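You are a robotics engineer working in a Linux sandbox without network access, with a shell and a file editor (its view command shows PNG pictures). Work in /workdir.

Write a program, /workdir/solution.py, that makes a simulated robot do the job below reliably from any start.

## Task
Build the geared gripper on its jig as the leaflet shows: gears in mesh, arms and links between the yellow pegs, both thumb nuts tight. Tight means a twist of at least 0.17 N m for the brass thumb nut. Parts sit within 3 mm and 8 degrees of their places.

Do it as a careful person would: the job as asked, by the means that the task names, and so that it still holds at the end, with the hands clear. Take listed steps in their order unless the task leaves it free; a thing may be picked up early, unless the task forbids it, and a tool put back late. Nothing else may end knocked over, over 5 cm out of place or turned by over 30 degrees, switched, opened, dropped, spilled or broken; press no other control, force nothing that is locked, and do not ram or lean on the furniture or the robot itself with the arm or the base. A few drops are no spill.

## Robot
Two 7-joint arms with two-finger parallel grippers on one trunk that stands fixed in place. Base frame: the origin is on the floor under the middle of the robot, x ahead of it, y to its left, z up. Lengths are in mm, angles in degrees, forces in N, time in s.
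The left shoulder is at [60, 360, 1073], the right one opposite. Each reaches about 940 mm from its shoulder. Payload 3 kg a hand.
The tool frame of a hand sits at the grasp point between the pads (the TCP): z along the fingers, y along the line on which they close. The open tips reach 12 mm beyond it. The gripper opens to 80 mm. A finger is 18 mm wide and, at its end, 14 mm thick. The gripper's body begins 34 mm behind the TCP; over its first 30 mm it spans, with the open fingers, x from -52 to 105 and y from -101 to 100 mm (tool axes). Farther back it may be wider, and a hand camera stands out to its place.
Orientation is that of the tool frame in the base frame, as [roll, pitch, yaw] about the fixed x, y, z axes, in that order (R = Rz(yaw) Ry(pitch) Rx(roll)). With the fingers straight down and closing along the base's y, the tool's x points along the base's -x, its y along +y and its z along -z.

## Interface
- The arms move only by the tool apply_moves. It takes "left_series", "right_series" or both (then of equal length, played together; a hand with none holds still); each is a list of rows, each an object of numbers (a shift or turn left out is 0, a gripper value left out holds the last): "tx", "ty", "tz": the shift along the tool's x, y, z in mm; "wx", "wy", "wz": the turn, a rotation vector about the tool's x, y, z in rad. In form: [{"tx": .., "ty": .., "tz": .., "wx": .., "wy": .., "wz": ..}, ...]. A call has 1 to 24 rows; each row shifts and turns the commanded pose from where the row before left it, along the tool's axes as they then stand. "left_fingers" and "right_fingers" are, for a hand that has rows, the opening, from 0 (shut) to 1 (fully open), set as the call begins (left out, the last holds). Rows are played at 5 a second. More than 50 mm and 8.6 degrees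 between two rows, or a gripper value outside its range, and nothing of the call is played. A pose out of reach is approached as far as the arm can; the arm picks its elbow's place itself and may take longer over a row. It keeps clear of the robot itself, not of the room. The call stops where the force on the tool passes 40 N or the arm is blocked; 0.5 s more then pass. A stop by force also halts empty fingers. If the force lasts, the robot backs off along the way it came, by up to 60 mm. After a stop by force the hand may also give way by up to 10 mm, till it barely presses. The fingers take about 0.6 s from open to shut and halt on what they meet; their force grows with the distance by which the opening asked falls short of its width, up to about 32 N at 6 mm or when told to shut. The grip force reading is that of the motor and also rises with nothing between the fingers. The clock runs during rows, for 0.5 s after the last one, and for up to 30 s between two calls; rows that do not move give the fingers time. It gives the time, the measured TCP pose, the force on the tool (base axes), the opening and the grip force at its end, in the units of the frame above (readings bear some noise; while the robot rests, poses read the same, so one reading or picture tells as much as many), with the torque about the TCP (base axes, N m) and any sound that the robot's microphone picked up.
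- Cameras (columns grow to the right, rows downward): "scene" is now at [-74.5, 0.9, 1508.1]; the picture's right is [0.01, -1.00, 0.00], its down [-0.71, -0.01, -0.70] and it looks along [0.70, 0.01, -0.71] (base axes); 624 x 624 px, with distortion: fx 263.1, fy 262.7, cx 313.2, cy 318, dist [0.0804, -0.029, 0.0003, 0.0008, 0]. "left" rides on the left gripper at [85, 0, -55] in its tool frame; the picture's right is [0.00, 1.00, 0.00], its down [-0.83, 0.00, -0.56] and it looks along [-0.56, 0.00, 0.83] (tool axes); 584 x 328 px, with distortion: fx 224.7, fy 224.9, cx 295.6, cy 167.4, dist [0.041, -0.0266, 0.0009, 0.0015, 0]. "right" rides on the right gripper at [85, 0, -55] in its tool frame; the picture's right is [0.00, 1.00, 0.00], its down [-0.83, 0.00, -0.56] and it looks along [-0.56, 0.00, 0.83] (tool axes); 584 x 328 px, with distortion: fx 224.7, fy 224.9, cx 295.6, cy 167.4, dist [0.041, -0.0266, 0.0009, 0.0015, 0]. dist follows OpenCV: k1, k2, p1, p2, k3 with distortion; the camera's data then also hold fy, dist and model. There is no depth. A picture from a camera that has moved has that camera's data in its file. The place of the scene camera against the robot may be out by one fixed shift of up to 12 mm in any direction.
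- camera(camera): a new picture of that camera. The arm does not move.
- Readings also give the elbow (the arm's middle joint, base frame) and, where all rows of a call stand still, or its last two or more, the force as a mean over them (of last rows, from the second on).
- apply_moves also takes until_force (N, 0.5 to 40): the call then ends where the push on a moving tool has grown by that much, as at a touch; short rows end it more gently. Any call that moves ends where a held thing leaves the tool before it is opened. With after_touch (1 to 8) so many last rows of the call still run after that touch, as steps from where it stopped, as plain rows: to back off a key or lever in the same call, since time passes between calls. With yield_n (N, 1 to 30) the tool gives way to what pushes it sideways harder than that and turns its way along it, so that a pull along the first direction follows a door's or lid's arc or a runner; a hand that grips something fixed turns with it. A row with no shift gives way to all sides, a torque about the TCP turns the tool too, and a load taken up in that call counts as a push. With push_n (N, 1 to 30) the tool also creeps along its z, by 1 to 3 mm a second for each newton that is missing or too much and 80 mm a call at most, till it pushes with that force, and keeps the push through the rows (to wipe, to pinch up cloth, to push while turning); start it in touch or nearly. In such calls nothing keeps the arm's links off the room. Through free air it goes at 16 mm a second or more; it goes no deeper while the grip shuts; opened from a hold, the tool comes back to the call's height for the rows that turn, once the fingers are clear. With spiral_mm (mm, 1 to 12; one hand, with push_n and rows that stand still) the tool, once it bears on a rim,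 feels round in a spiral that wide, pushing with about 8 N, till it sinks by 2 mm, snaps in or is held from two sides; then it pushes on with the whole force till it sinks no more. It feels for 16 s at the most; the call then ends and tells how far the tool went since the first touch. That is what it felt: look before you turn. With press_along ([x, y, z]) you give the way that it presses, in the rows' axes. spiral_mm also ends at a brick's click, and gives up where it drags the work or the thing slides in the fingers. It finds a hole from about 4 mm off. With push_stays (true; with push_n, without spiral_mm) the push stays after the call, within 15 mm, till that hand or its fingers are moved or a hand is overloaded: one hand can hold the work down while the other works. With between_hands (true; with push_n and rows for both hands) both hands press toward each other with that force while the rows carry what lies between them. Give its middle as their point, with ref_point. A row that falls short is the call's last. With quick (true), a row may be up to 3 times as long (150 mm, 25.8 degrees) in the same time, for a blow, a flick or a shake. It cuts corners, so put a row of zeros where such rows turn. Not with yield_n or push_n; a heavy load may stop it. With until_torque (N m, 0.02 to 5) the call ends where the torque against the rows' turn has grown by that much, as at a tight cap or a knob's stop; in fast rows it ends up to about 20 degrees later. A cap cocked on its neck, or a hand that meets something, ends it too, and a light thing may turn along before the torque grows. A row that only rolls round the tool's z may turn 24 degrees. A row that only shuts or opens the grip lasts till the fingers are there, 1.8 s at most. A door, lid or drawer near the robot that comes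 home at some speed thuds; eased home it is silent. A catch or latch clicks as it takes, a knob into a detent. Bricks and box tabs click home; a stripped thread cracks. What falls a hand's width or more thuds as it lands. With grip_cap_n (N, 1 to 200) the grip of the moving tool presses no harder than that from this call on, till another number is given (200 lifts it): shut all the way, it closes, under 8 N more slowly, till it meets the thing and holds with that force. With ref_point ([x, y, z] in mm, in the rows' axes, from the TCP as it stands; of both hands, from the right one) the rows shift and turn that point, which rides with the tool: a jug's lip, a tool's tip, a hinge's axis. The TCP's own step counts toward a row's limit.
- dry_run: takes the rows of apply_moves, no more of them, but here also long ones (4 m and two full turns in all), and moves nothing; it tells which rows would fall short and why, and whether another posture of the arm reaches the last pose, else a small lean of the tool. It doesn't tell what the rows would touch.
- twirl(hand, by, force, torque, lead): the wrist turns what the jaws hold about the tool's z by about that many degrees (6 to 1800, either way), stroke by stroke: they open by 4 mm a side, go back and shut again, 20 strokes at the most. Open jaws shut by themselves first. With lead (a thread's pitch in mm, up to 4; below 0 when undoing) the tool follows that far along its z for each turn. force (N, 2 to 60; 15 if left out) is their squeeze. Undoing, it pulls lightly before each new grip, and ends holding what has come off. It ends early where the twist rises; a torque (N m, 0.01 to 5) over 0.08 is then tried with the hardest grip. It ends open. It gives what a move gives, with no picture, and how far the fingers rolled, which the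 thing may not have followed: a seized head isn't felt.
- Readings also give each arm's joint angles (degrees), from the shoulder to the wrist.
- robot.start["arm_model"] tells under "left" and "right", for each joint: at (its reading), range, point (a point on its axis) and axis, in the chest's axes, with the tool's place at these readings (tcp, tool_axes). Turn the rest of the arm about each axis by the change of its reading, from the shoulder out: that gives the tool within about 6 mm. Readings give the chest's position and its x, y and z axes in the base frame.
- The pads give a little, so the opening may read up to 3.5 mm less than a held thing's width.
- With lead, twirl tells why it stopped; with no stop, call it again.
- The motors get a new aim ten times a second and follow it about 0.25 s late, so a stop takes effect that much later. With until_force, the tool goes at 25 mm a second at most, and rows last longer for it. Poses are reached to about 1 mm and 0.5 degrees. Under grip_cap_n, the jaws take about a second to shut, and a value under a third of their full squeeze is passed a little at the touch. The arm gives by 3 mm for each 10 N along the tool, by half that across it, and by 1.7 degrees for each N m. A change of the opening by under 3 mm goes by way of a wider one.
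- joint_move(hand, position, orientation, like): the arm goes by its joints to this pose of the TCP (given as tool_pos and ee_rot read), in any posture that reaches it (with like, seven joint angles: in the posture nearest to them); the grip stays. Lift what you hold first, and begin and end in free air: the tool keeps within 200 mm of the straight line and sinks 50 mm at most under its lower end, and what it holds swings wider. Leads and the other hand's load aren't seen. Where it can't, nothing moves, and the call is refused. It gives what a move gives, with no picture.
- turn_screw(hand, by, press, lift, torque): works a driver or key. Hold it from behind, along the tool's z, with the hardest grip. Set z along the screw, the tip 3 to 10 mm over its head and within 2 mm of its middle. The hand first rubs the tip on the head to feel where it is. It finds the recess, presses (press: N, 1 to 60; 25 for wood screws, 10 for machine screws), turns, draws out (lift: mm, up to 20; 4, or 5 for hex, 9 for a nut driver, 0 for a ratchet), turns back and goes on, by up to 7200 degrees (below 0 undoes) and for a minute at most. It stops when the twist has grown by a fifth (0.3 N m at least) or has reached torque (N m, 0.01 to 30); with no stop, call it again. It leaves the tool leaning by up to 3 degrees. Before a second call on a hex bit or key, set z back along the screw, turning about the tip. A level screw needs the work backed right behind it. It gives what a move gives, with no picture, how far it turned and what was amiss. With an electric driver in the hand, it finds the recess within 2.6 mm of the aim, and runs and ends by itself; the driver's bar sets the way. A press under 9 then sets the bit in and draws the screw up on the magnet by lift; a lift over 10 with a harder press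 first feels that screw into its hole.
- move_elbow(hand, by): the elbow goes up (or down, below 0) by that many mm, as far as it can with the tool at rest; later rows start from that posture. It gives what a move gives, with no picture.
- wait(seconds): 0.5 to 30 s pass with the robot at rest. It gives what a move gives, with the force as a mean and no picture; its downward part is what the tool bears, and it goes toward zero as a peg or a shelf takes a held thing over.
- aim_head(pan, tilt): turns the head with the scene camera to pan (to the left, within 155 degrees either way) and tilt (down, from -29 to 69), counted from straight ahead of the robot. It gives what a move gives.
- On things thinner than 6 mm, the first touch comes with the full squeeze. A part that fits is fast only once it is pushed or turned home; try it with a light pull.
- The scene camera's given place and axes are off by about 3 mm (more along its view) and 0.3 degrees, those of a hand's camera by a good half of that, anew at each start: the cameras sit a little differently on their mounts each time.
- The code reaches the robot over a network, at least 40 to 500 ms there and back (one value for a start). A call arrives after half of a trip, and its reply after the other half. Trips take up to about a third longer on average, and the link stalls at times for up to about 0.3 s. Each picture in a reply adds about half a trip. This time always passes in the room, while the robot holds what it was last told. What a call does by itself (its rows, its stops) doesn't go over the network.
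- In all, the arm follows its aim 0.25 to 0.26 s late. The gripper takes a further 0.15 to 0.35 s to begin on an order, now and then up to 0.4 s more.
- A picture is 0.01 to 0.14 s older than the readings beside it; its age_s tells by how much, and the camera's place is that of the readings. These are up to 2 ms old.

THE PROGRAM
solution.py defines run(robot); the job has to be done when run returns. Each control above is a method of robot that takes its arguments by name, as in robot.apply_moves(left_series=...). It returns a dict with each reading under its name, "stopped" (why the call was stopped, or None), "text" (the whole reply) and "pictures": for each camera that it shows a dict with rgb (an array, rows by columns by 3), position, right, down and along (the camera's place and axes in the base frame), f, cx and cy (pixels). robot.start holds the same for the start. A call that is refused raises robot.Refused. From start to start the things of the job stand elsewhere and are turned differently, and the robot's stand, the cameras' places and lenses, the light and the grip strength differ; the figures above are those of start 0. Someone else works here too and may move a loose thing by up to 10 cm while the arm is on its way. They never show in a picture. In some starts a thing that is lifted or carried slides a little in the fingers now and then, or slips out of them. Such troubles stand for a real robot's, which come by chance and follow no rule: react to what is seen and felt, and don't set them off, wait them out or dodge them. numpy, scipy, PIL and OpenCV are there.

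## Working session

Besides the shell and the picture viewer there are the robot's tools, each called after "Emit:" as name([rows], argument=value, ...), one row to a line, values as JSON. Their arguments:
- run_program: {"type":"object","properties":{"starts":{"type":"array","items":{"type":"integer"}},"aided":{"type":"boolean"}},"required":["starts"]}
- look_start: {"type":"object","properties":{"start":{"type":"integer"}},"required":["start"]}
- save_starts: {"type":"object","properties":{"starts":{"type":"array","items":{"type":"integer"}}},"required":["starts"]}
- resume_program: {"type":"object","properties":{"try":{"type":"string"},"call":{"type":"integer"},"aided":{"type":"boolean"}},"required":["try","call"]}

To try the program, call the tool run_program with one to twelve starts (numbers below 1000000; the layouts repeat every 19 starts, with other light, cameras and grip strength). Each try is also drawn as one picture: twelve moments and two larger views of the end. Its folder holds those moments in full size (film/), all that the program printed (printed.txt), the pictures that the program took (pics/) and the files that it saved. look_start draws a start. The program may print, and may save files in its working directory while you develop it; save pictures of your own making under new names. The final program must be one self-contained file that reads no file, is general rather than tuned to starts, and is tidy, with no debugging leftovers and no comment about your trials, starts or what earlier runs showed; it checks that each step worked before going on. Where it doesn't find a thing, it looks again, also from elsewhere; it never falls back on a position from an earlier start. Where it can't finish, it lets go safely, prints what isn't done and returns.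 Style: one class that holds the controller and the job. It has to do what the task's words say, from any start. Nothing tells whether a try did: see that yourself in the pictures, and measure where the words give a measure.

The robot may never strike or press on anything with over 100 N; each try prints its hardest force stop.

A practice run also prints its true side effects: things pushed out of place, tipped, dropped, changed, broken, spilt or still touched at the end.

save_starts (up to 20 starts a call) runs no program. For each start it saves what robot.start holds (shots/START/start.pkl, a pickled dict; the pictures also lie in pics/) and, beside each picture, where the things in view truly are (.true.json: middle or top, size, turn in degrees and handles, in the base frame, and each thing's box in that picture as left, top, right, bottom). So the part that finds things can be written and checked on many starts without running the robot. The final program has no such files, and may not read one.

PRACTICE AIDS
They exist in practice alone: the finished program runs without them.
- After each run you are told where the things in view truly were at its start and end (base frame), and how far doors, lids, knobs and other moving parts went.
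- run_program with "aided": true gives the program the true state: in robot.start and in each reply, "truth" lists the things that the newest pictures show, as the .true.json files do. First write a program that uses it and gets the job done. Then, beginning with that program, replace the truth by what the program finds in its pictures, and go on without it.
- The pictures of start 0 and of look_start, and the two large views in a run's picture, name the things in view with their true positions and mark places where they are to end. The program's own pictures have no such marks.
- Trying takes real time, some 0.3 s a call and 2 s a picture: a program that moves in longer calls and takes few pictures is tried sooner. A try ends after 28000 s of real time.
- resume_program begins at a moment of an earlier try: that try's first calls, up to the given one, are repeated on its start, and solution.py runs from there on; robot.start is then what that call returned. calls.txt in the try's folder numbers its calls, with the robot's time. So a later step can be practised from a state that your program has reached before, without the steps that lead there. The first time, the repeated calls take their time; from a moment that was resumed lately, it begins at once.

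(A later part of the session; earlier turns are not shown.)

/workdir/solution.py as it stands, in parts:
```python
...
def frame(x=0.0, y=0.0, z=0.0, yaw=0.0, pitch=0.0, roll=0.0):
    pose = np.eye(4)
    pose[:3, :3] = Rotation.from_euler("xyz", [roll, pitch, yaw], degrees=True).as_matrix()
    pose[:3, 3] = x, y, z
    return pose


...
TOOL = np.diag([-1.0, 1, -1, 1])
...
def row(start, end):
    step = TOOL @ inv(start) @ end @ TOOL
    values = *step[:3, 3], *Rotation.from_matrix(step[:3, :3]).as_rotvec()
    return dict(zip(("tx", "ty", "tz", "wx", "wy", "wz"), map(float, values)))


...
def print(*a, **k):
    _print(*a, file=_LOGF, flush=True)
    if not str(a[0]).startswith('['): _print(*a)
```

```bash
cd /workdir && grep -v "scan \|locate_jig\|fit verify\|fit measure\|joints" runs/013_start2/log.txt | cut -c1-200 | awk 'NR<45 || /nut|turn|reply/' | head -150 | cut -c1-180
```

```text
[  10.2 #8]    reply stopped in row 19 (left hand): the force on the tool changed by as much as was asked; the commanded pose now lies on the row's line, as far along as the tool g
[  16.1 #9] jig [631.25, 40.54, 757.82, 0.03, 0.0, 0.0]
[  30.4 #19] cal left [-0.12, 0.09, -0.27, 0.08, -0.12, -0.28] jig [631.68, 40.09, 757.82, -0.07, 0.0, 0.0]
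[  82.9 #46] cal right [-1.53, -0.25, 0.26, 0.12, 0.1, -0.52] jig [631.37, 39.39, 757.82, -0.02, 0.0, 0.0]
[ 107.3 #61] plan left gear arm gear arm right grasp [42.0, 0.0, 14.5, 0.0, 0.0, 0.0] at [600.71, 200.15, 754.52, 63.73, 0.0, 0.0] cost 3.0 open 25.2 direct
[ 114.0 #64] plan left gear arm gear arm right grasp [42.0, 0.0, 14.5, 0.0, 0.0, 0.0] at [600.74, 199.85, 754.52, 63.62, 0.0, 0.0] cost 2.0 open 25.2 direct
[ 126.0 #71] held gear arm 11.5 [-42.09, 0.23, -14.13, -0.43, -0.06, -0.25] ref [-41.74, 0.23, -14.66, -0.43, -0.28, -0.24]
[ 130.3 #74]    fit check_hold gear arm q 0.70 [0.17, 0.0, -0.3, -0.0, -0.44, 0.0]
[ 130.3 #74] hold same [-42.09, 0.23, -14.13, -0.43, -0.06, -0.25] [([641.0, 68.0, 802.0], 38.0, 0), ([575.0, 298.0, 750.0], -37.0, 0)]
[ 141.4 #82] over left gear arm err [-0.07 -0.02] lift 3.2 open 25.2
[ 141.4 #83]    reply stopped in row 3 (right hand): the force on the tool changed by as much as was asked; the commanded pose now lies on the row's line, as far along as the tool 
left gear arm: the left gear arm does not go down
[ 142.8 #83] RECOVER
[ 144.0 #84] put down
[ 158.6 #92]    reply stopped in row 6 (right hand): the force on the tool changed by as much as was asked; the commanded pose now lies on the row's line, as far along as the tool 
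[ 160.8 #92] release [606.97, 143.73, 754.15, 0.3, 0.2, 0.1] F [-0.9  0.1  0.4] w 11.5
[ 165.3 #96] plan left gear arm gear arm right grasp [42.0, 0.0, 14.5, 0.0, 0.0, 0.0] at [607.24, 143.35, 754.52, 0.18, 0.0, 0.0] cost 2.0 open 25.2 direct
[ 169.2 #98] plan left gear arm gear arm right grasp [42.0, 0.0, 14.5, 0.0, 0.0, 0.0] at [607.14, 143.52, 754.52, 0.21, 0.0, 0.0] cost 2.0 open 25.2 direct
[ 184.4 #107] held gear arm 11.7 [-42.5, -0.14, -13.88, 0.08, 0.01, -0.25] ref [-42.09, -0.14, -14.56, 0.08, -0.03, -0.25]
[ 188.6 #110]    fit check_hold gear arm q 0.68 [-0.05, 0.0, -0.04, 0.0, 0.32, 0.0]
[ 188.6 #110] hold same [-42.5, -0.14, -13.88, 0.08, 0.01, -0.25] [([644.0, 68.0, 802.0], 38.0, 0), ([575.0, 298.0, 750.0], -37.0, 0)]
[ 199.8 #118] over left gear arm err [0.62 0.35] lift 3.4 open 25.2
[ 199.8 #119]    reply stopped in row 4 (right hand): the force on the tool changed by as much as was asked; the commanded pose now lies on the row's line, as far along as the tool
left gear arm: the left gear arm does not go down
[ 201.5 #119] RECOVER
[ 202.8 #120] put down
[ 214.0 #126] release [606.57, 144.93, 754.65, -0.2, -0.1, 0.3] F [-0.8  0.4  0.2] w 11.7
[ 218.0 #130] plan left gear arm gear arm right grasp [42.0, 0.0, 14.5, 0.0, 0.0, 0.0] at [606.51, 144.98, 754.52, -0.15, 0.0, 0.0] cost 2.0 open 25.2 direct
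[ 221.6 #132] plan left gear arm gear arm right grasp [42.0, 0.0, 14.5, 0.0, 0.0, 0.0] at [606.55, 144.81, 754.52, -0.13, 0.0, 0.0] cost 2.0 open 25.2 direct
[ 238.2 #142] held gear arm 12.2 [-43.21, 0.09, -13.6, -0.22, -0.24, -0.01] ref [-42.8, 0.09, -14.28, -0.22, -0.36, -0.01]
left gear arm: there is no room to mount the left gear arm as it is held
[ 238.2 #142] RECOVER
[ 240.2 #143] put down
[ 249.8 #148] release [607.97, 143.43, 753.65, 0.3, 0.2, 0.1] F [-0.4 -0.9  2.3] w 12.2
[ 253.9 #152] plan left gear arm gear arm right grasp [42.0, 0.0, 14.5, 0.0, 0.0, 0.0] at [607.15, 143.27, 754.52, 0.1, 0.0, 0.0] cost 2.0 open 25.2 direct
[ 257.3 #154] plan left gear arm gear arm right grasp [42.0, 0.0, 14.5, 0.0, 0.0, 0.0] at [607.08, 143.29, 754.52, 0.12, 0.0, 0.0] cost 2.0 open 25.2 direct
[ 274.2 #164] held gear arm 11.5 [-42.32, 0.3, -14.29, -0.48, -0.12, -0.05] ref [-41.97, 0.3, -14.88, -0.48, -0.15, -0.05]
[ 278.6 #167]    fit check_hold gear arm q 0.69 [0.07, 0.0, -0.19, -0.0, -0.04, 0.0]
[ 278.6 #167] hold same [-42.32, 0.3, -14.29, -0.48, -0.12, -0.05] [([643.0, 69.0, 802.0], 37.0, 0), ([575.0, 298.0, 750.0], -37.0, 0)]
[ 289.7 #175] over left gear arm err [0.72 0.68] lift 3.0 open 25.2
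[ 289.7 #176]    reply stopped in row 2 (right hand): the force on the tool changed by as much as was asked; the commanded pose now lies on the row's line, as far along as the tool
left gear arm: the left gear arm does not go down
[ 291.0 #176] RECOVER
[ 292.2 #177] put down
[ 300.9 #183]    reply stopped in row 6 (right hand): the force on the tool changed by as much as was asked; the commanded pose now lies on the row's line, as far along as the tool
[ 693.4 #423] plan front nut nut left grasp [0.0, 0.0, 19.5, 0.0, 0.0, 0.0] at [706.59, 240.61, 759.52, -15.48, 0.0, 0.0] cost 1.0 open 37.0 direct
[ 697.2 #425] plan front nut nut left grasp [0.0, 0.0, 19.5, 0.0, 0.0, 0.0] at [706.5, 240.65, 759.52, -14.43, 0.0, 0.0] cost 0.1 open 37.0 direct
[ 712.2 #435] held nut 23.5 [0.54, -0.01, -19.58, 0.0, 0.13, 0.2] ref [2.68, -0.01, -20.81, 0.0, -1.51, 0.2]
[ 717.8 #438]    fit check_hold nut q 0.86 [0.33, -0.0, -0.25, 0.0, -0.01, -0.0]
[ 727.8 #445] over front nut err [-0.29 -0.02] lift 0.0 open 31.0
[ 727.8 #446]    reply stopped in row 5 (left hand): the force on the tool changed by as much as was asked; the commanded pose now lies on the row's line, as far along as the tool 
[ 738.9 #449] turn 251 z 799.3 F [0.2 0.3 3.2] T [-0.02  0.04  0.01]
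[ 760.7 #461] turn 250 z 793.0 F [ 3.8 -0.5 -0.9] T [ 0.04  0.01 -0.03]
[ 782.2 #473] turn 250 z 794.1 F [2.7 2.5 0.7] T [ 0.04  0.   -0.02]
[ 803.8 #485] turn 250 z 794.6 F [ 4.9 -0.7 -0.1] T [-0.04  0.01 -0.01]
[ 826.1 #497] turn 250 z 793.5 F [ 5.4 -0.2 -0.4] T [-0.01  0.02 -0.02]
[ 847.9 #509] turn 250 z 793.8 F [5.6 1.6 0.3] T [ 0.04 -0.05 -0.02]
[ 868.4 #520] turn 251 z 793.7 F [ 4.   1.  -0.3] T [-0.01  0.02 -0.01]
[ 886.3 #529] turn 250 z 794.0 F [ 3.9  0.3 -0.6] T [ 0.04  0.02 -0.02]
[ 899.6 #540]    reply stopped in row 21 (left hand): the torque grew by the amount asked; the commanded pose is now the measured one [] [650.6, 40.9, 794.3] F [0.4, 1.2, -0.3] T [
[ 905.1 #540] turn 160 z 793.8 F [ 0.4  1.2 -0.3] T [-0.04 -0.03 -0.09]
[ 917.2 #551]    reply stopped in row 2 (left hand): the torque grew by the amount asked; the commanded pose is now the measured one [] [650.3, 40.1, 795.5] F [0.8, 0.9, -0.5] T [-
[ 918.7 #551] turn 3 z 795.0 F [ 0.8  0.9 -0.5] T [-0.02  0.    0.  ]
[ 927.4 #560]    reply stopped in row 2 (left hand): the torque grew by the amount asked; the commanded pose is now the measured one [] [649.7, 40.1, 794.9] F [1.6, 0.9, -0.5] T [-
[ 928.6 #560] turn 4 z 794.4 F [ 1.6  0.9 -0.5] T [-0.08 -0.1   0.06]
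[ 939.4 #571]    reply stopped in row 2 (left hand): the torque grew by the amount asked; the commanded pose is now the measured one [] [649.3, 39.9, 794.3] F [1.5, 0.3, 0.4] T [0.
[ 940.6 #571] turn 2 z 793.8 F [1.5 0.3 0.4] T [0.   0.12 0.02]
[ 951.5 #582]    reply stopped in row 2 (left hand): the torque grew by the amount asked; the commanded pose is now the measured one [] [648.8, 40.0, 794.5] F [1.4, 0.7, 0.2] T [0.
[ 952.6 #582] turn 3 z 794.0 F [1.4 0.7 0.2] T [0.03 0.13 0.03]
[ 963.4 #593]    reply stopped in row 2 (left hand): the torque grew by the amount asked; the commanded pose is now the measured one [] [648.5, 40.5, 794.6] F [-2.0, 0.5, 1.6] T [-
[ 964.8 #593] turn 4 z 794.1 F [-2.   0.5  1.6] T [-0.02 -0.06 -0.02]
[ 975.5 #604]    reply stopped in row 2 (left hand): the torque grew by the amount asked; the commanded pose is now the measured one [] [648.1, 41.0, 795.7] F [1.1, -0.5, 0.1] T [-
[ 976.7 #604] turn 2 z 795.2 F [ 1.1 -0.5  0.1] T [-0.05 -0.08  0.06]
[ 987.2 #615]    reply stopped in row 2 (left hand): the torque grew by the amount asked; the commanded pose is now the measured one [] [647.7, 41.3, 794.9] F [1.2, -3.1, 0.1] T [-
[ 988.4 #615] turn 4 z 794.4 F [ 1.2 -3.1  0.1] T [-0.04  0.03  0.11]
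[ 999.0 #626]    reply stopped in row 2 (left hand): the torque grew by the amount asked; the commanded pose is now the measured one [] [647.8, 42.3, 794.9] F [0.4, 1.1, 0.1] T [0.
[1000.1 #626] turn 1 z 794.4 F [0.4 1.1 0.1] T [ 0.01 -0.01 -0.03]
[1009.0 #635]    reply stopped in row 2 (left hand): the torque grew by the amount asked; the commanded pose is now the measured one [] [647.1, 40.7, 795.1] F [0.7, 0.2, -0.9] T [-
[1010.2 #635] turn 2 z 794.6 F [ 0.7  0.2 -0.9] T [-0.03 -0.05 -0.02]
[1021.1 #646]    reply stopped in row 2 (left hand): the torque grew by the amount asked; the commanded pose is now the measured one [] [646.9, 40.9, 794.8] F [-1.1, 1.2, 0.6] T [0
[1022.3 #646] turn 2 z 794.3 F [-1.1  1.2  0.6] T [ 0.   -0.11 -0.05]
[1031.3 #655]    reply stopped in row 2 (left hand): the torque grew by the amount asked; the commanded pose is now the measured one [] [647.1, 41.2, 795.0] F [1.3, 0.4, -0.8] T [-
[1032.5 #655] turn 2 z 794.5 F [ 1.3  0.4 -0.8] T [-0.02  0.09  0.09]
[1043.2 #666]    reply stopped in row 2 (left hand): the torque grew by the amount asked; the commanded pose is now the measured one [] [646.4, 40.7, 795.5] F [0.1, -0.4, 1.4] T [-
[1044.3 #666] turn 3 z 795.0 F [ 0.1 -0.4  1.4] T [-0.02 -0.02  0.08]
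[1054.6 #677]    reply stopped in row 2 (left hand): the torque grew by the amount asked; the commanded pose is now the measured one [] [646.6, 40.9, 795.5] F [-1.0, 0.9, 1.8] T [-
[1055.8 #677] turn 1 z 795.0 F [-1.   0.9  1.8] T [-0.04  0.03  0.1 ]
[1066.2 #688]    reply stopped in row 2 (left hand): the torque grew by the amount asked; the commanded pose is now the measured one [] [646.4, 41.6, 794.8] F [-0.1, -0.1, 0.0] T [
[1067.4 #688] turn 3 z 794.3 F [-0.1 -0.1  0. ] T [-0.04  0.1  -0.01]
[1077.9 #699]    reply stopped in row 2 (left hand): the torque grew by the amount asked; the commanded pose is now the measured one [] [645.7, 41.4, 795.6] F [1.2, 0.4, 0.3] T [-0
[1079.1 #699] turn 3 z 795.1 F [1.2 0.4 0.3] T [-0.04  0.08  0.06]
[1090.0 #710]    reply stopped in row 2 (left hand): the torque grew by the amount asked; the commanded pose is now the measured one [] [645.6, 42.1, 794.9] F [0.7, 1.1, -0.6] T [-
[1091.2 #710] turn 3 z 794.4 F [ 0.7  1.1 -0.6] T [-0.04 -0.03  0.03]
[1101.8 #721]    reply stopped in row 2 (left hand): the torque grew by the amount asked; the commanded pose is now the measured one [] [645.8, 42.1, 794.9] F [2.1, -0.8, 0.3] T [-
[1103.0 #721] turn 3 z 794.4 F [ 2.1 -0.8  0.3] T [-0.07  0.06  0.06]
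[1113.5 #732]    reply stopped in row 2 (left hand): the torque grew by the amount asked; the commanded pose is now the measured one [] [645.9, 42.4, 794.5] F [-1.1, 0.4, -0.5] T [
[1114.7 #732] turn 2 z 794.0 F [-1.1  0.4 -0.5] T [-0.03  0.    0.06]
[1125.0 #743]    reply stopped in row 2 (left hand): the torque grew by the amount asked; the commanded pose is now the measured one [] [644.9, 41.8, 795.5] F [-0.3, 0.6, 0.7] T [-
[1126.2 #743] turn 1 z 795.0 F [-0.3  0.6  0.7] T [-0.03 -0.01  0.02]
[1136.8 #754]    reply stopped in row 2 (left hand): the torque grew by the amount asked; the commanded pose is now the measured one [] [644.6, 41.7, 794.4] F [0.2, -0.4, 0.5] T [-
[1138.0 #754] turn 4 z 793.9 F [ 0.2 -0.4  0.5] T [-0.08 -0.1   0.01]
[1148.7 #765]    reply stopped in row 2 (left hand): the torque grew by the amount asked; the commanded pose is now the measured one [] [644.2, 42.2, 794.4] F [1.3, -0.1, -0.9] T [
[1150.0 #765] turn 2 z 793.9 F [ 1.3 -0.1 -0.9] T [-0.01  0.09  0.09]
[1161.0 #776]    reply stopped in row 2 (left hand): the torque grew by the amount asked; the commanded pose is now the measured one [] [643.7, 42.1, 794.4] F [0.7, -0.1, 0.0] T [-
[1162.3 #776] turn 4 z 793.9 F [ 0.7 -0.1  0. ] T [-0.01  0.08  0.05]
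[1173.0 #787]    reply stopped in row 2 (left hand): the torque grew by the amount asked; the commanded pose is now the measured one [] [643.6, 43.1, 794.8] F [1.1, 0.5, 1.0] T [-0
[1174.1 #787] turn 1 z 794.3 F [1.1 0.5 1. ] T [-0.04  0.04  0.04]
[1184.8 #798]    reply stopped in row 2 (left hand): the torque grew by the amount asked; the commanded pose is now the measured one [] [643.2, 42.7, 794.8] F [0.8, 0.7, 1.2] T [0.
[1186.0 #798] turn 2 z 794.3 F [0.8 0.7 1.2] T [ 0.04  0.13 -0.02]
[1197.8 #809]    reply stopped in row 2 (left hand): the torque grew by the amount asked; the commanded pose is now the measured one [] [643.0, 43.5, 795.6] F [1.1, -0.7, 0.0] T [-
[1199.0 #809] turn 3 z 795.1 F [ 1.1 -0.7  0. ] T [-0.04  0.04  0.03]
[1209.6 #820]    reply stopped in row 2 (left hand): the torque grew by the amount asked; the commanded pose is now the measured one [] [642.5, 43.7, 794.6] F [-1.6, -0.7, 1.3] T [
[1210.7 #820] turn 2 z 794.1 F [-1.6 -0.7  1.3] T [-0.04  0.09  0.07]
[1221.5 #831]    reply stopped in row 2 (left hand): the torque grew by the amount asked; the commanded pose is now the measured one [] [642.3, 43.7, 794.9] F [-1.1, 1.8, 2.1] T [0
[1222.8 #831] turn 3 z 794.4 F [-1.1  1.8  2.1] T [0.02 0.03 0.01]
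[1233.6 #842]    reply stopped in row 2 (left hand): the torque grew by the amount asked; the commanded pose is now the measured one [] [641.9, 43.8, 794.7] F [2.6, -0.8, 0.2] T [0
[1234.9 #842] turn 3 z 794.2 F [ 2.6 -0.8  0.2] T [0.03 0.13 0.06]
[1245.5 #853]    reply stopped in row 2 (left hand): the torque grew by the amount asked; the commanded pose is now the measured one [] [641.7, 44.2, 793.9] F [2.9, -0.1, 0.0] T [-
[1246.8 #853] turn 4 z 793.4 F [ 2.9 -0.1  0. ] T [-0.1   0.02  0.03]
[1257.2 #864]    reply stopped in row 2 (left hand): the torque grew by the amount asked; the commanded pose is now the measured one [] [641.1, 43.2, 795.4] F [1.2, -0.1, 0.5] T [-
[1258.3 #864] turn 2 z 794.9 F [ 1.2 -0.1  0.5] T [-0.04  0.02  0.07]
[1269.3 #875]    reply stopped in row 2 (left hand): the torque grew by the amount asked; the commanded pose is now the measured one [] [641.3, 44.1, 795.0] F [-0.2, -0.1, -0.3] T 
[1270.4 #875] turn 1 z 794.5 F [-0.2 -0.1 -0.3] T [-0.07  0.04  0.06]
front nut: the front nut does not get tight
[1282.2 #885]    reply None ['heard: thud, thud'] [418.2, 469.8, 996.1] F [0.0, 0.2, -0.3] T [-0.01, -0.01, -0.03]
not done: front nut, rear nut
```

```bash
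cd /workdir && sed -i 's/stopped in row \([0-9]*\) ([a-z]* hand): the force on the tool changed by as much as was asked; the commanded pose now lies on the row.s line, as far along as the tool got/TOUCH row \1/' runs/013*/log.txt; grep -B6 "does not go" runs/013_start2/log.txt runs/013_start0/log.txt -h | grep -v joints| cut -c1-200; echo; grep -v "scan \|fit verify\|fit measure\|joints" runs/013_start2/log.txt | awk '/^\[ 30[0-9]/,/^\[ 69/' | grep "over\|release\|verified\|reply\|held\|locate" | cut -c1-170
```

```text
[ 130.3 #74]    fit locate_jig jig q 0.91 [0.17, 0.19, 0.0, 0.37, 0.0, 0.0]
[ 130.3 #74]    fit check_hold gear arm q 0.70 [0.17, 0.0, -0.3, -0.0, -0.44, 0.0]
[ 130.3 #74] hold same [-42.09, 0.23, -14.13, -0.43, -0.06, -0.25] [([641.0, 68.0, 802.0], 38.0, 0), ([575.0, 298.0, 750.0], -37.0, 0)]
[ 141.4 #82] over left gear arm err [-0.07 -0.02] lift 3.2 open 25.2
[ 141.4 #83]    reply TOUCH row 3 [] [665.5, 85.6, 788.8] F [0.1, 1.3, -1.4] T [-0.02, -0.04, -0.03]
left gear arm: the left gear arm does not go down
--
[ 188.6 #110]    fit locate_jig jig q 0.96 [0.25, 0.07, 0.0, -0.11, 0.0, 0.0]
[ 188.6 #110]    fit check_hold gear arm q 0.68 [-0.05, 0.0, -0.04, 0.0, 0.32, 0.0]
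[ 188.6 #110] hold same [-42.5, -0.14, -13.88, 0.08, 0.01, -0.25] [([644.0, 68.0, 802.0], 38.0, 0), ([575.0, 298.0, 750.0], -37.0, 0)]
[ 199.8 #118] over left gear arm err [0.62 0.35] lift 3.4 open 25.2
[ 199.8 #119]    reply TOUCH row 4 [] [666.2, 85.8, 788.7] F [0.0, -0.1, 0.8] T [-0.01, 0.01, 0.01]
left gear arm: the left gear arm does not go down
--
[ 278.6 #167]    fit locate_jig jig q 0.96 [0.06, -0.01, 0.0, 0.01, 0.0, 0.0]
[ 278.6 #167]    fit check_hold gear arm q 0.69 [0.07, 0.0, -0.19, -0.0, -0.04, 0.0]
[ 278.6 #167] hold same [-42.32, 0.3, -14.29, -0.48, -0.12, -0.05] [([643.0, 69.0, 802.0], 37.0, 0), ([575.0, 298.0, 750.0], -37.0, 0)]
[ 289.7 #175] over left gear arm err [0.72 0.68] lift 3.0 open 25.2
[ 289.7 #176]    reply TOUCH row 2 [] [666.2, 86.6, 790.3] F [0.0, 0.4, 0.3] T [-0.03, 0.0, -0.02]
left gear arm: the left gear arm does not go down
--
[ 293.9 #162]    fit locate_jig jig q 0.88 [-0.29, -0.42, 0.0, 0.22, 0.0, 0.0]
[ 293.9 #162]    fit check_hold link q 0.64 [0.78, -0.01, -4.35, 0.02, -4.88, 0.02]
[ 293.9 #162] hold same [-44.14, 0.2, -14.22, -0.26, 0.03, 0.2] [([732.0, -37.0, 801.0], 38.0, 5), ([609.0, -244.0, 750.0], -12.0, 0)]
[ 302.4 #168] over left link err [-0.15 -0.03] lift 3.0 open 21.4
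[ 302.4 #169]    reply TOUCH row 12 [] [749.8, -23.5, 777.2] F [0.2, -0.3, 0.3] T [-0.02, 0.0, 0.03]
left link: the left link does not go down

[ 300.9 #183]    reply TOUCH row 6 [] [606.6, 146.9, 754.6] F [-0.5, 0.2, -0.4] T [-0.02, 0.05, 0.0]
[ 303.2 #183] release [606.07, 146.73, 754.55, 0.6, -0.1, -0.0] F [-0.5  0.2 -0.4] w 11.8
[ 326.4 #199] held gear arm 12.1 [-41.77, -0.01, -13.57, -0.12, 0.12, -0.1] ref [-41.57, -0.01, -13.89, -0.12, 0.13, -0.1]
[ 330.5 #202]    fit locate_jig jig q 0.97 [-0.21, -0.04, 0.0, 0.1, 0.0, 0.0]
[ 338.7 #208] over left gear arm err [-0.08 -0.22] lift 3.6 open 25.2
[ 341.4 #209] release [664.57, 85.63, 775.45, 38.0, -0.1, 0.0] F [-0.1  0.1  0.3] w 12.1
[ 345.6 #213]    fit locate_jig jig q 0.90 [-0.21, -0.05, 0.0, 0.08, 0.0, 0.0]
[ 345.6 #213] verified left gear arm [0.28, 0.08, 0.0, 0.17, 0.0, 0.0]
[ 371.5 #225] held gear arm 11.7 [-41.85, -0.21, -14.17, 0.23, -0.14, -0.06] ref [-41.61, -0.21, -14.56, 0.23, -0.25, -0.06]
[ 377.3 #228]    fit locate_jig jig q 0.85 [0.43, 0.73, 0.0, -0.05, 0.0, 0.0]
[ 388.4 #236] over right gear arm err [-0.4  -0.58] lift 3.1 open 25.2
[ 391.6 #237] release [664.75, -5.19, 775.02, -37.4, 0.1, 0.1] F [-0.2  0.2  0. ] w 11.7
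[ 396.1 #241]    fit locate_jig jig q 0.92 [0.08, -0.12, 0.0, -0.01, 0.0, 0.0]
[ 396.1 #241] verified right gear arm [-0.24, -0.43, 0.0, -0.4, 0.0, 0.0]
[ 420.7 #254] held pinion 10.1 [0.1, -0.11, -26.1, -22.5, -0.46, -0.28] ref [0.34, -0.11, -26.44, -22.5, 0.11, -0.52]
[ 425.9 #257]    fit locate_jig jig q 0.81 [-0.67, -0.94, 0.0, -0.15, 0.0, 0.0]
[ 437.2 #265] over pinion err [-0.58 -0.51] lift 0.0 open 19.1
[ 440.0 #266] release [598.07, 19.23, 784.45, 23.5, 0.3, 0.7] F [-0.2  0.9  0.9] w 10.1
[ 444.8 #270]    fit locate_jig jig q 0.92 [-0.02, 0.36, 0.0, 0.18, 0.0, 0.0]
[ 444.8 #270] verified pinion [-0.29, 0.0, 0.0, 1.35, 0.0, 0.0]
[ 460.0 #280] held link 11.5 [-44.15, 0.03, -13.72, 0.0, 0.07, 0.13] ref [-44.2, 0.03, -14.2, 0.0, -0.44, 0.13]
[ 465.2 #283]    fit locate_jig jig q 0.91 [0.12, -0.09, 0.0, 0.06, 0.0, 0.0]
[ 471.8 #288] over left link err [0.16 0.3 ] lift 3.5 open 21.4
[ 474.8 #289] release [700.17, 75.93, 775.85, 38.1, 0.2, -0.2] F [-0.1  0.1  0. ] w 11.8
[ 479.3 #293]    fit locate_jig jig q 0.92 [0.18, -0.08, 0.0, -0.08, 0.0, 0.0]
[ 479.3 #293] verified left link [0.13, -0.27, 0.0, -0.24, 0.0, 0.0]
[ 501.5 #305] held link 11.5 [-44.17, 0.01, -14.88, -0.09, -0.15, -0.43] ref [-42.97, 0.01, -16.68, -0.09, -1.54, -0.43]
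[ 511.2 #309]    fit locate_jig jig q 0.92 [-0.25, -0.02, 0.0, 0.01, 0.0, 0.0]
[ 522.3 #317] over right link err [-0.34  1.25] lift 2.5 open 21.4
[ 525.5 #318] release [700.87, 4.03, 774.65, -37.2, 0.3, 0.5] F [ 0.7 -0.4  0.5] w 11.7
[ 530.0 #322]    fit locate_jig jig q 0.91 [0.2, 0.21, 0.0, -0.05, 0.0, 0.0]
[ 530.0 #322] verified right link [0.35, 0.3, 0.0, 0.28, 0.0, 0.0]
[ 549.8 #334] held left jaw 13.1 [-17.09, -0.05, -14.43, 17.95, 0.02, 0.11] ref [-16.58, -0.05, -15.14, 17.95, -0.89, -0.19]
[ 554.5 #337]    fit locate_jig jig q 0.86 [0.13, -0.05, 0.0, -0.07, 0.0, 0.0]
[ 561.3 #342] over left jaw err [ 0.06 -0.19] lift 0.0 open 27.2
[ 564.0 #343] release [683.87, 81.13, 780.45, -18.4, -0.1, 0.0] F [0.2 0.  0.6] w 13.1
[ 568.2 #347]    fit locate_jig jig q 0.79 [0.21, -0.07, 0.0, -0.28, 0.0, 0.0]
[ 568.2 #347] verified left jaw [0.68, -0.25, 0.0, -0.85, 0.0, 0.0]
[ 585.1 #357] held right jaw 11.8 [-72.55, -27.6, -22.41, -0.49, 0.23, -0.03] ref [-72.53, -27.6, -22.43, -0.49, 0.39, -0.03]
[ 598.7 #363] release [577.47, 150.03, 763.55, 30.5, -0.2, 0.2] F [0.7 0.4 0.4] w 11.8
[ 618.8 #376] held right jaw 13.5 [-17.84, 0.02, -13.69, -18.3, -0.07, -0.26] ref [-17.79, 0.02, -13.94, -18.3, -0.69, -0.05]
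[ 623.7 #379]    fit locate_jig jig q 0.87 [-0.21, -0.05, 0.0, 0.13, 0.0, 0.0]
[ 634.6 #387] over right jaw err [-0.09 -0.35] lift 0.0 open 27.2
[ 637.2 #388] release [682.87, -2.07, 781.15, 19.5, -3.2, 0.1] F [-0.2  0.2 -0.2] w 13.1
[ 641.5 #392]    fit locate_jig jig q 0.81 [-0.07, 0.04, 0.0, -0.05, 0.0, 0.0]
[ 641.5 #392] verified right jaw [-0.41, -0.26, 0.0, 1.46, 0.0, 0.0]
[ 641.5 #392] plan cover cover left grasp [-10.0, 0.0, 14.5, 0.0, 0.0, 0.0] at [691.47, 170.89, 754.52, 0.51, 0.0, 0.0] cost 1.5 open 71.2 direct
[ 652.7 #397] plan cover cover left grasp [-10.0, 0.0, 14.5, 0.0, 0.0, 0.0] at [691.5, 171.8, 754.52, 0.45, 0.0, 0.0] cost 0.0 open 71.2 direct
[ 669.1 #407] held cover 57.9 [10.35, 0.03, -15.19, 0.13, -0.17, -0.18] ref [10.21, 0.03, -15.2, 0.13, -0.48, -0.18]
[ 674.1 #410]    fit locate_jig jig q 0.61 [0.09, 0.5, 0.0, -0.24, 0.0, 0.0]
[ 674.1 #410]    fit check_hold cover q 0.75 [0.2, -0.0, -0.09, 0.0, 0.05, 0.0]
[ 685.5 #418] over cover err [-0.56  0.42] lift 0.0 open 71.2
[ 689.1 #419] release [621.15, 40.41, 781.52, -0.1, 0.1, 0.3] F [ 0.  -0.3  0. ] w 57.9
[ 693.4 #423]    fit locate_jig jig q 0.75 [-0.03, 0.08, 0.0, 0.14, 0.0, 0.0]
```

```bash
cd /workdir && grep -n -B12 -A6 "slipped" runs/013_start0/log.txt | cut -c1-220; grep joints runs/013_start0/log.txt | awk 'NR%4==0' | head -24| cut -c1-170
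```

```text
196-[ 489.6 #280]    fit verify link q 1.00 [-0.4, 0.32, 0.0, -0.37, 0.0, 0.0]
197-[ 489.6 #280]    fit verify left jaw q 0.82 [0.26, -0.14, 0.0, 0.02, 0.0, 0.0]
198-[ 489.6 #280]    fit verify right jaw q 0.94 [0.09, -0.37, 0.0, 0.55, 0.0, 0.0]
199-[ 489.6 #280] verified right jaw [-0.48, -0.48, 0.0, -0.35, 0.0, 0.0]
200-[ 489.6 #280] plan cover cover right grasp [-12.08, 0.0, 15.36, 0.0, -10.0, 0.0] at [758.63, 64.6, 755.66, 1.7, -10.0, -0.0] cost 4.3 open 71.2 direct
201-[ 500.2 #284]    joints right [758.75, 64.73, 811.67, 2.0] [23.8, 69.2, 16.5, 50.2, -24.5, 54.6, 39.7] elbow [348.0, -208.0, 1109.0]
202-[ 500.2 #285] scan right nut(751,197,-7) nut(788,146,-27) cover*(771,65,2)
203-[ 500.2 #285] plan cover cover right grasp [-12.08, 0.0, 15.36, 0.0, -10.0, 0.0] at [759.72, 64.97, 755.66, 1.68, -10.0, 0.0] cost 3.4 open 71.2 direct
204-[ 513.6 #293]    fit measure_hold cover q 0.94 [-0.34, -0.04, 0.0, 0.06, 0.0, 0.0]
205-[ 513.6 #293]    fit measure_hold cover q 0.93 [0.16, -0.0, -0.07, -0.0, -0.21, -0.0]
206-[ 513.6 #293] held cover 57.6 [9.26, -0.05, -17.23, 0.06, 9.93, -0.03] ref [9.4, -0.05, -17.33, 0.06, 9.72, -0.03]
207-[ 516.0 #295]    reply stopped in row 9 (right hand): the held thing left the tool; the commanded pose is now the measured one [] [669.0, -59.1, 815.4] F [0.3, 0.2, -0.6] T [0.02, 0.01, -0.02]
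208:cover: the cover slipped out of the fingers
209-[ 518.9 #295] RECOVER
210-[ 521.5 #298] scan right nut(788,147,-14) nut(751,197,-7)
211-[ 526.3 #300]    joints right [625.75, -168.87, 910.47, 0.1] [-3.6, 21.9, 23.2, 116.4, -12.2, 43.9, 26.8] elbow [250.0, -341.0, 1339.0]
212-[ 526.3 #301] scan right nut(788,147,-14) nut(751,197,-7)
213-[ 529.5 #302]    joints right [736.85, -190.87, 909.67, 0.1] [-2.9, 38.0, 20.7, 90.3, -15.5, 54.5, 22.7] elbow [316.0, -344.0, 1275.0]
214-[ 529.5 #303] scan right nut(788,147,-14) nut(751,197,-7)
[  52.9 #28]    joints left [627.8, 211.13, 909.6, -0.1] [12.0, 18.9, 2.8, 118.9, -0.9, 42.3, 15.2] elbow [236.0, 319.0, 1346.0]
[  88.7 #47]    joints right [626.25, -170.97, 910.17, 0.0] [4.4, 20.9, 14.5, 116.6, -7.2, 43.4, 23.3] elbow [244.0, -323.0, 1338.0]
[ 110.5 #60]    joints right [674.15, -531.37, 1022.47, 29.9] [-22.5, 18.0, 7.8, 101.9, -3.2, 60.2, -43.4] elbow [226.0, -417.0, 1346.0]
[ 168.4 #91]    joints right [419.35, -469.97, 998.77, -0.1] [-6.7, -25.0, -10.6, 155.4, -5.6, 49.3, -12.6] elbow [-2.0, -367.0, 1393.0]
[ 230.6 #124]    joints right [615.85, -293.57, 819.57, -93.1] [-0.3, 26.1, 6.7, 124.8, -5.4, 29.2, 103.5] elbow [276.0, -350.0, 1321.0]
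[ 311.5 #172]    joints right [580.35, -31.47, 809.37, 90.3] [-4.0, 42.1, 37.5, 110.1, -38.3, 40.7, -33.9] elbow [321.0, -329.0, 1262.0]
[ 364.6 #204]    joints right [628.25, -248.47, 810.37, -12.7] [-5.8, 30.7, 16.2, 120.1, -16.6, 30.9, 35.2] elbow [292.0, -358.0, 1306.0]
[ 449.7 #256]    joints right [731.25, -281.57, 810.77, 32.2] [-9.3, 48.7, 21.3, 86.3, -24.3, 58.6, -11.0] elbow [350.0, -377.0, 1226.0]
[ 529.5 #302]    joints right [736.85, -190.87, 909.67, 0.1] [-2.9, 38.0, 20.7, 90.3, -15.5, 54.5, 22.7] elbow [316.0, -344.0, 1275.0]
[ 545.3 #312]    joints right [420.75, -470.07, 1000.17, 0.0] [-33.8, -25.5, 17.4, 154.9, 9.4, 50.1, -24.1] elbow [20.0, -305.0, 1393.0]
[ 560.8 #320]    joints left [627.6, 209.03, 909.6, 0.0] [5.8, 19.1, 9.4, 118.9, -4.5, 42.2, 18.1] elbow [238.0, 327.0, 1345.0]
[ 580.5 #330]    joints left [736.5, 209.03, 910.5, 35.1] [6.9, 35.4, 6.8, 92.0, -5.0, 52.9, 50.6] elbow [307.0, 319.0, 1283.0]
[ 599.2 #340]    joints right [626.05, -170.87, 909.17, 35.1] [-13.8, 24.1, 33.6, 116.2, -18.0, 44.8, -4.6] elbow [256.0, -362.0, 1333.0]
[ 614.0 #349]    joints right [677.45, -529.87, 1019.87, 65.1] [-42.5, 21.3, 30.7, 100.8, -12.2, 61.5, -72.7] elbow [221.0, -452.0, 1341.0]
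[ 631.2 #360]    joints right [626.05, -329.57, 910.77, -34.8] [-23.9, 18.0, 27.5, 122.8, -12.4, 42.2, 46.5] elbow [225.0, -392.0, 1352.0]
[ 648.5 #370]    joints left [737.2, 70.53, 911.3, -34.9] [12.3, 44.8, 15.1, 76.8, -12.3, 60.4, -5.5] elbow [328.0, 280.0, 1240.0]
[ 669.2 #383]    joints left [625.6, 48.33, 909.4, -0.2] [12.1, 28.7, 18.5, 105.0, -11.6, 47.8, 36.0] elbow [269.0, 289.0, 1312.0]
[ 685.2 #392]    joints left [675.6, 410.03, 1019.1, -29.8] [-17.6, 15.3, 14.1, 106.6, -3.9, 59.0, -31.8] elbow [219.0, 388.0, 1358.0]
[ 702.0 #401]    joints right [737.15, -330.57, 911.07, 0.4] [-26.8, 38.0, 34.8, 95.6, -25.4, 54.4, 16.9] elbow [304.0, -431.0, 1281.0]
[ 717.2 #411]    joints right [735.35, -190.07, 910.17, 34.9] [-16.2, 43.0, 38.2, 89.5, -29.9, 58.3, -4.2] elbow [331.0, -386.0, 1260.0]
[ 734.1 #421]    joints right [419.75, -470.47, 1001.07, 0.3] [-60.3, -32.7, 43.6, 153.5, 27.0, 55.3, -38.3] elbow [47.0, -226.0, 1371.0]
[ 750.8 #429]    joints left [625.3, 208.83, 911.0, 35.0] [-15.5, 21.5, 31.5, 118.9, -16.0, 43.6, 60.8] elbow [248.0, 370.0, 1343.0]
[ 770.0 #439]    joints left [735.9, 210.43, 908.8, -34.9] [-15.5, 40.7, 34.5, 91.5, -26.6, 55.8, -7.4] elbow [321.0, 380.0, 1268.0]
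[ 787.8 #449]    joints right [627.85, -169.67, 911.57, -35.0] [-104.0, -40.0, 117.0, 113.8, 44.9, 54.5, 24.9] elbow [187.0, -153.0, 1291.0]
```

```bash
cd /workdir && cat > dev/e1.py <<'E'


def run(robot):
    np.set_printoptions(precision=2, suppress=True, linewidth=200)
    st=[robot.start]; H='right'
    def pose(): return frame(*st[0][H+'_tool_pos'], *st[0][H+'_ee_rot'][::-1]) @ TOOL
    P0=pose(); cmd=[P0.copy()]; off=frame(-42,0,-14)
    def mv(d,n=1,tag='',**k):
        rows=[]
        for i in range(n):
            new=frame(*np.array(d)/n)@cmd[0]; rows.append(row(cmd[0],new)); cmd[0]=new
        st[0]=robot.apply_moves(right_series=rows,**k)
        p=pose()
        print(tag,d,n,'cmd',cmd[0][:3,3]-P0[:3,3],'err',p[:3,3]-cmd[0][:3,3],'hole',((p@off)-(cmd[0]@off))[:2,3],'rot',np.array(st[0][H+'_ee_rot']),'F',st[0][H+'_force'],'stop' if st[0]['stopped'] else '')
    for i in range(3): mv((0,0,0),3,'rest')
    for rep in range(2):
        mv((0,0,14),4,'up')
        for i in range(7): mv((0,0,-2),1,'down')
    for d in [(0.5,0,0),(0.5,0,0),(0.5,0,0),(-0.5,0,0),(-0.5,0,0),(-0.5,0,0),(0,0.5,0),(0,0.5,0),(0,0.5,0),(0,-0.5,0),(0,-0.5,0),(0,-0.5,0)]:
        mv((d[0],d[1],4),1,' up'); mv((0,0,-4),2,'side')
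    for i in range(16): mv((0,0,-0.5),1,'in')
E
cat src/[a-c]_*.py dev/e1.py > solution.py
```

```text
(no output)
```

Emit:
resume_program(try="013_start2", call=82)

```text
start 2: the program ran to its end; ended at 203 s after 59 calls; force stops 0; side effects: gr arm0 is still touched; picture: runs/014_start2/film.png
truly, at the start (base frame, mm): gear arm middle [589.0, 175.0, 750.0], turned 64.0 degrees; straight link middle [671.0, -126.0, 750.0], turned -179.0 degrees; left jaw middle [724.0, -65.0, 751.0], turned -91.0 degrees; gear arm middle [575.0, 298.0, 750.0], turned -37.0 degrees; straight link middle [584.0, -84.0, 750.0], turned 1.0 degrees; right jaw middle [639.0, -194.0, 751.0], turned -73.0 degrees; drive pinion middle [741.0, -185.0, 753.0], turned 110.0 degrees; cover plate middle [701.0, 171.0, 744.0], turned -89.0 degrees; brass thumb nut middle [707.0, 240.0, 747.0], turned 179.0 degrees; brass thumb nut middle [752.0, 275.0, 747.0], turned 177.0 degrees; ink pad middle [600.0, -400.0, 808.0], turned -90.0 degrees; rubber stamp middle [760.0, -390.0, 839.0], turned -90.0 degrees; blue plug middle [692.0, 419.0, 746.0], turned -90.0 degrees; blue lead middle [603.0, 445.0, 743.0]; blue plug middle [692.0, 471.0, 746.0], turned -90.0 degrees; gripper leaflet middle [838.0, 40.0, 889.0], turned -90.0 degrees
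truly, at the end (base frame, mm): gear arm middle [646.0, 69.0, 784.0], turned 38.0 degrees; straight link middle [671.0, -126.0, 750.0], turned -179.0 degrees; left jaw middle [724.0, -65.0, 751.0], turned -91.0 degrees; gear arm middle [575.0, 298.0, 750.0], turned -37.0 degrees; straight link middle [584.0, -84.0, 750.0], turned 1.0 degrees; right jaw middle [639.0, -194.0, 751.0], turned -73.0 degrees; drive pinion middle [741.0, -185.0, 753.0], turned 110.0 degrees; cover plate middle [701.0, 171.0, 744.0], turned -89.0 degrees; brass thumb nut middle [707.0, 240.0, 747.0], turned 179.0 degrees; brass thumb nut middle [752.0, 275.0, 747.0], turned 177.0 degrees; gripper jig middle [667.0, 40.0, 762.0], turned -90.0 degrees; gripper leaflet middle [838.0, 40.0, 889.0], turned -90.0 degrees; blue lead middle [603.0, 445.0, 743.0]; red lead middle [604.0, 575.0, 743.0]; blue plug middle [692.0, 419.0, 746.0], turned -90.0 degrees; blue plug middle [692.0, 471.0, 746.0], turned -90.0 degrees
4) 2 cmd [0. 1. 0.] err [ 0.4 -0.8  0. ] hole [ 0.45 -0.86] rot [ 179.7   -0.1 -141.7] F [-0.7, 0.5, 0.3] 
 up (0, -0.5, 4) 1 cmd [0.  0.5 4. ] err [ 0.7 -0.1  0.7] hole [ 0.75 -0.16] rot [ 179.7   -0.1 -141.7] F [0.1, -0.3, 0.7] 
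side (0, 0, -4) 2 cmd [0.  0.5 0. ] err [0.4 0.  0.8] hole [ 0.45 -0.06] rot [ 179.7   -0.1 -141.7] F [1.1, -0.2, -0.5] 
 up (0, -0.5, 4) 1 cmd [0. 0. 4.] err [0.8 0.1 0.7] hole [0.85 0.04] rot [ 179.7   -0.1 -141.7] F [0.2, -0.6, -0.3] 
side (0, 0, -4) 2 cmd [0. 0. 0.] err [0.6 0.3 1. ] hole [0.65 0.24] rot [ 179.7   -0.1 -141.7] F [0.5, 1.7, -0.4] 
in (0, 0, -0.5) 1 cmd [ 0.   0.  -0.5] err [0.8 0.3 0.6] hole [0.85 0.24] rot [ 179.7   -0.1 -141.7] F [0.4, -0.9, 0.6] 
in (0, 0, -0.5) 1 cmd [ 0.  0. -1.] err [0.9 0.3 1. ] hole [0.93 0.23] rot [ 179.7   -0.2 -141.7] F [0.0, 0.2, 2.5] 
in (0, 0, -0.5) 1 cmd [ 0.   0.  -1.5] err [0.9 0.3 1.4] hole [0.91 0.21] rot [ 179.7   -0.3 -141.7] F [0.0, -1.0, 3.7] 
in (0, 0, -0.5) 1 cmd [ 0.  0. -2.] err [0.9 0.3 1.9] hole [0.91 0.21] rot [ 179.7   -0.3 -141.7] F [0.6, -0.1, 4.1] 
in (0, 0, -0.5) 1 cmd [ 0.   0.  -2.5] err [0.9 0.4 2.4] hole [0.91 0.31] rot [ 179.7   -0.3 -141.7] F [-0.2, -0.6, 4.1] 
in (0, 0, -0.5) 1 cmd [ 0.  0. -3.] err [0.9 0.4 2.8] hole [0.91 0.31] rot [ 179.7   -0.3 -141.7] F [-0.4, -0.7, 3.7] 
in (0, 0, -0.5) 1 cmd [ 0.   0.  -3.5] err [1.  0.4 3.1] hole [0.99 0.3 ] rot [ 179.7   -0.4 -141.7] F [-1.0, -1.2, 5.6] 
in (0, 0, -0.5) 1 cmd [ 0.  0. -4.] err [0.8 0.4 3.5] hole [0.79 0.3 ] rot [ 179.7   -0.4 -141.7] F [0.1, -1.4, 4.6] 
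in (0, 0, -0.5) 1 cmd [ 0.   0.  -4.5] err [0.8 0.5 2.8] hole [0.79 0.4 ] rot [ 179.7   -0.4 -141.7] F [0.1, -0.6, 4.9] 
in (0, 0, -0.5) 1 cmd [ 0.  0. -5.] err [0.9 0.5 3.2] hole [0.89 0.4 ] rot [ 179.7   -0.4 -141.7] F [-1.7, -0.7, 4.8] 
in (0, 0, -0.5) 1 cmd [ 0.   0.  -5.5] err [0.9 0.5 3.7] hole [0.89 0.4 ] rot [ 179.7   -0.4 -141.7] F [-1.0, -0.5, 6.0] 
in (0, 0, -0.5) 1 cmd [ 0.  0. -6.] err [0.9 0.6 3.8] hole [0.92 0.49] rot [ 179.8   -0.3 -141.7] F [1.0, -0.3, 5.6] 
in (0, 0, -0.5) 1 cmd [ 0.   0.  -6.5] err [1.2 0.8 3.6] hole [1.19 0.7 ] rot [ 179.7   -0.4 -141.7] F [-0.4, -0.3, 5.7] 
in (0, 0, -0.5) 1 cmd [ 0.  0. -7.] err [1.2 0.9 3.8] hole [1.22 0.79] rot [ 179.8   -0.3 -141.7] F [0.6, -0.5, 5.2] 
in (0, 0, -0.5) 1 cmd [ 0.   0.  -7.5] err [1.1 1.  4.2] hole [1.12 0.89] rot [ 179.8   -0.3 -141.7] F [1.7, -0.8, 6.3] 
in (0, 0, -0.5) 1 cmd [ 0.  0. -8.] err [0.9 0.9 3.7] hole [0.91 0.81] rot [ 179.7   -0.3 -141.7] F [2.2, 2.0, 6.1]
```

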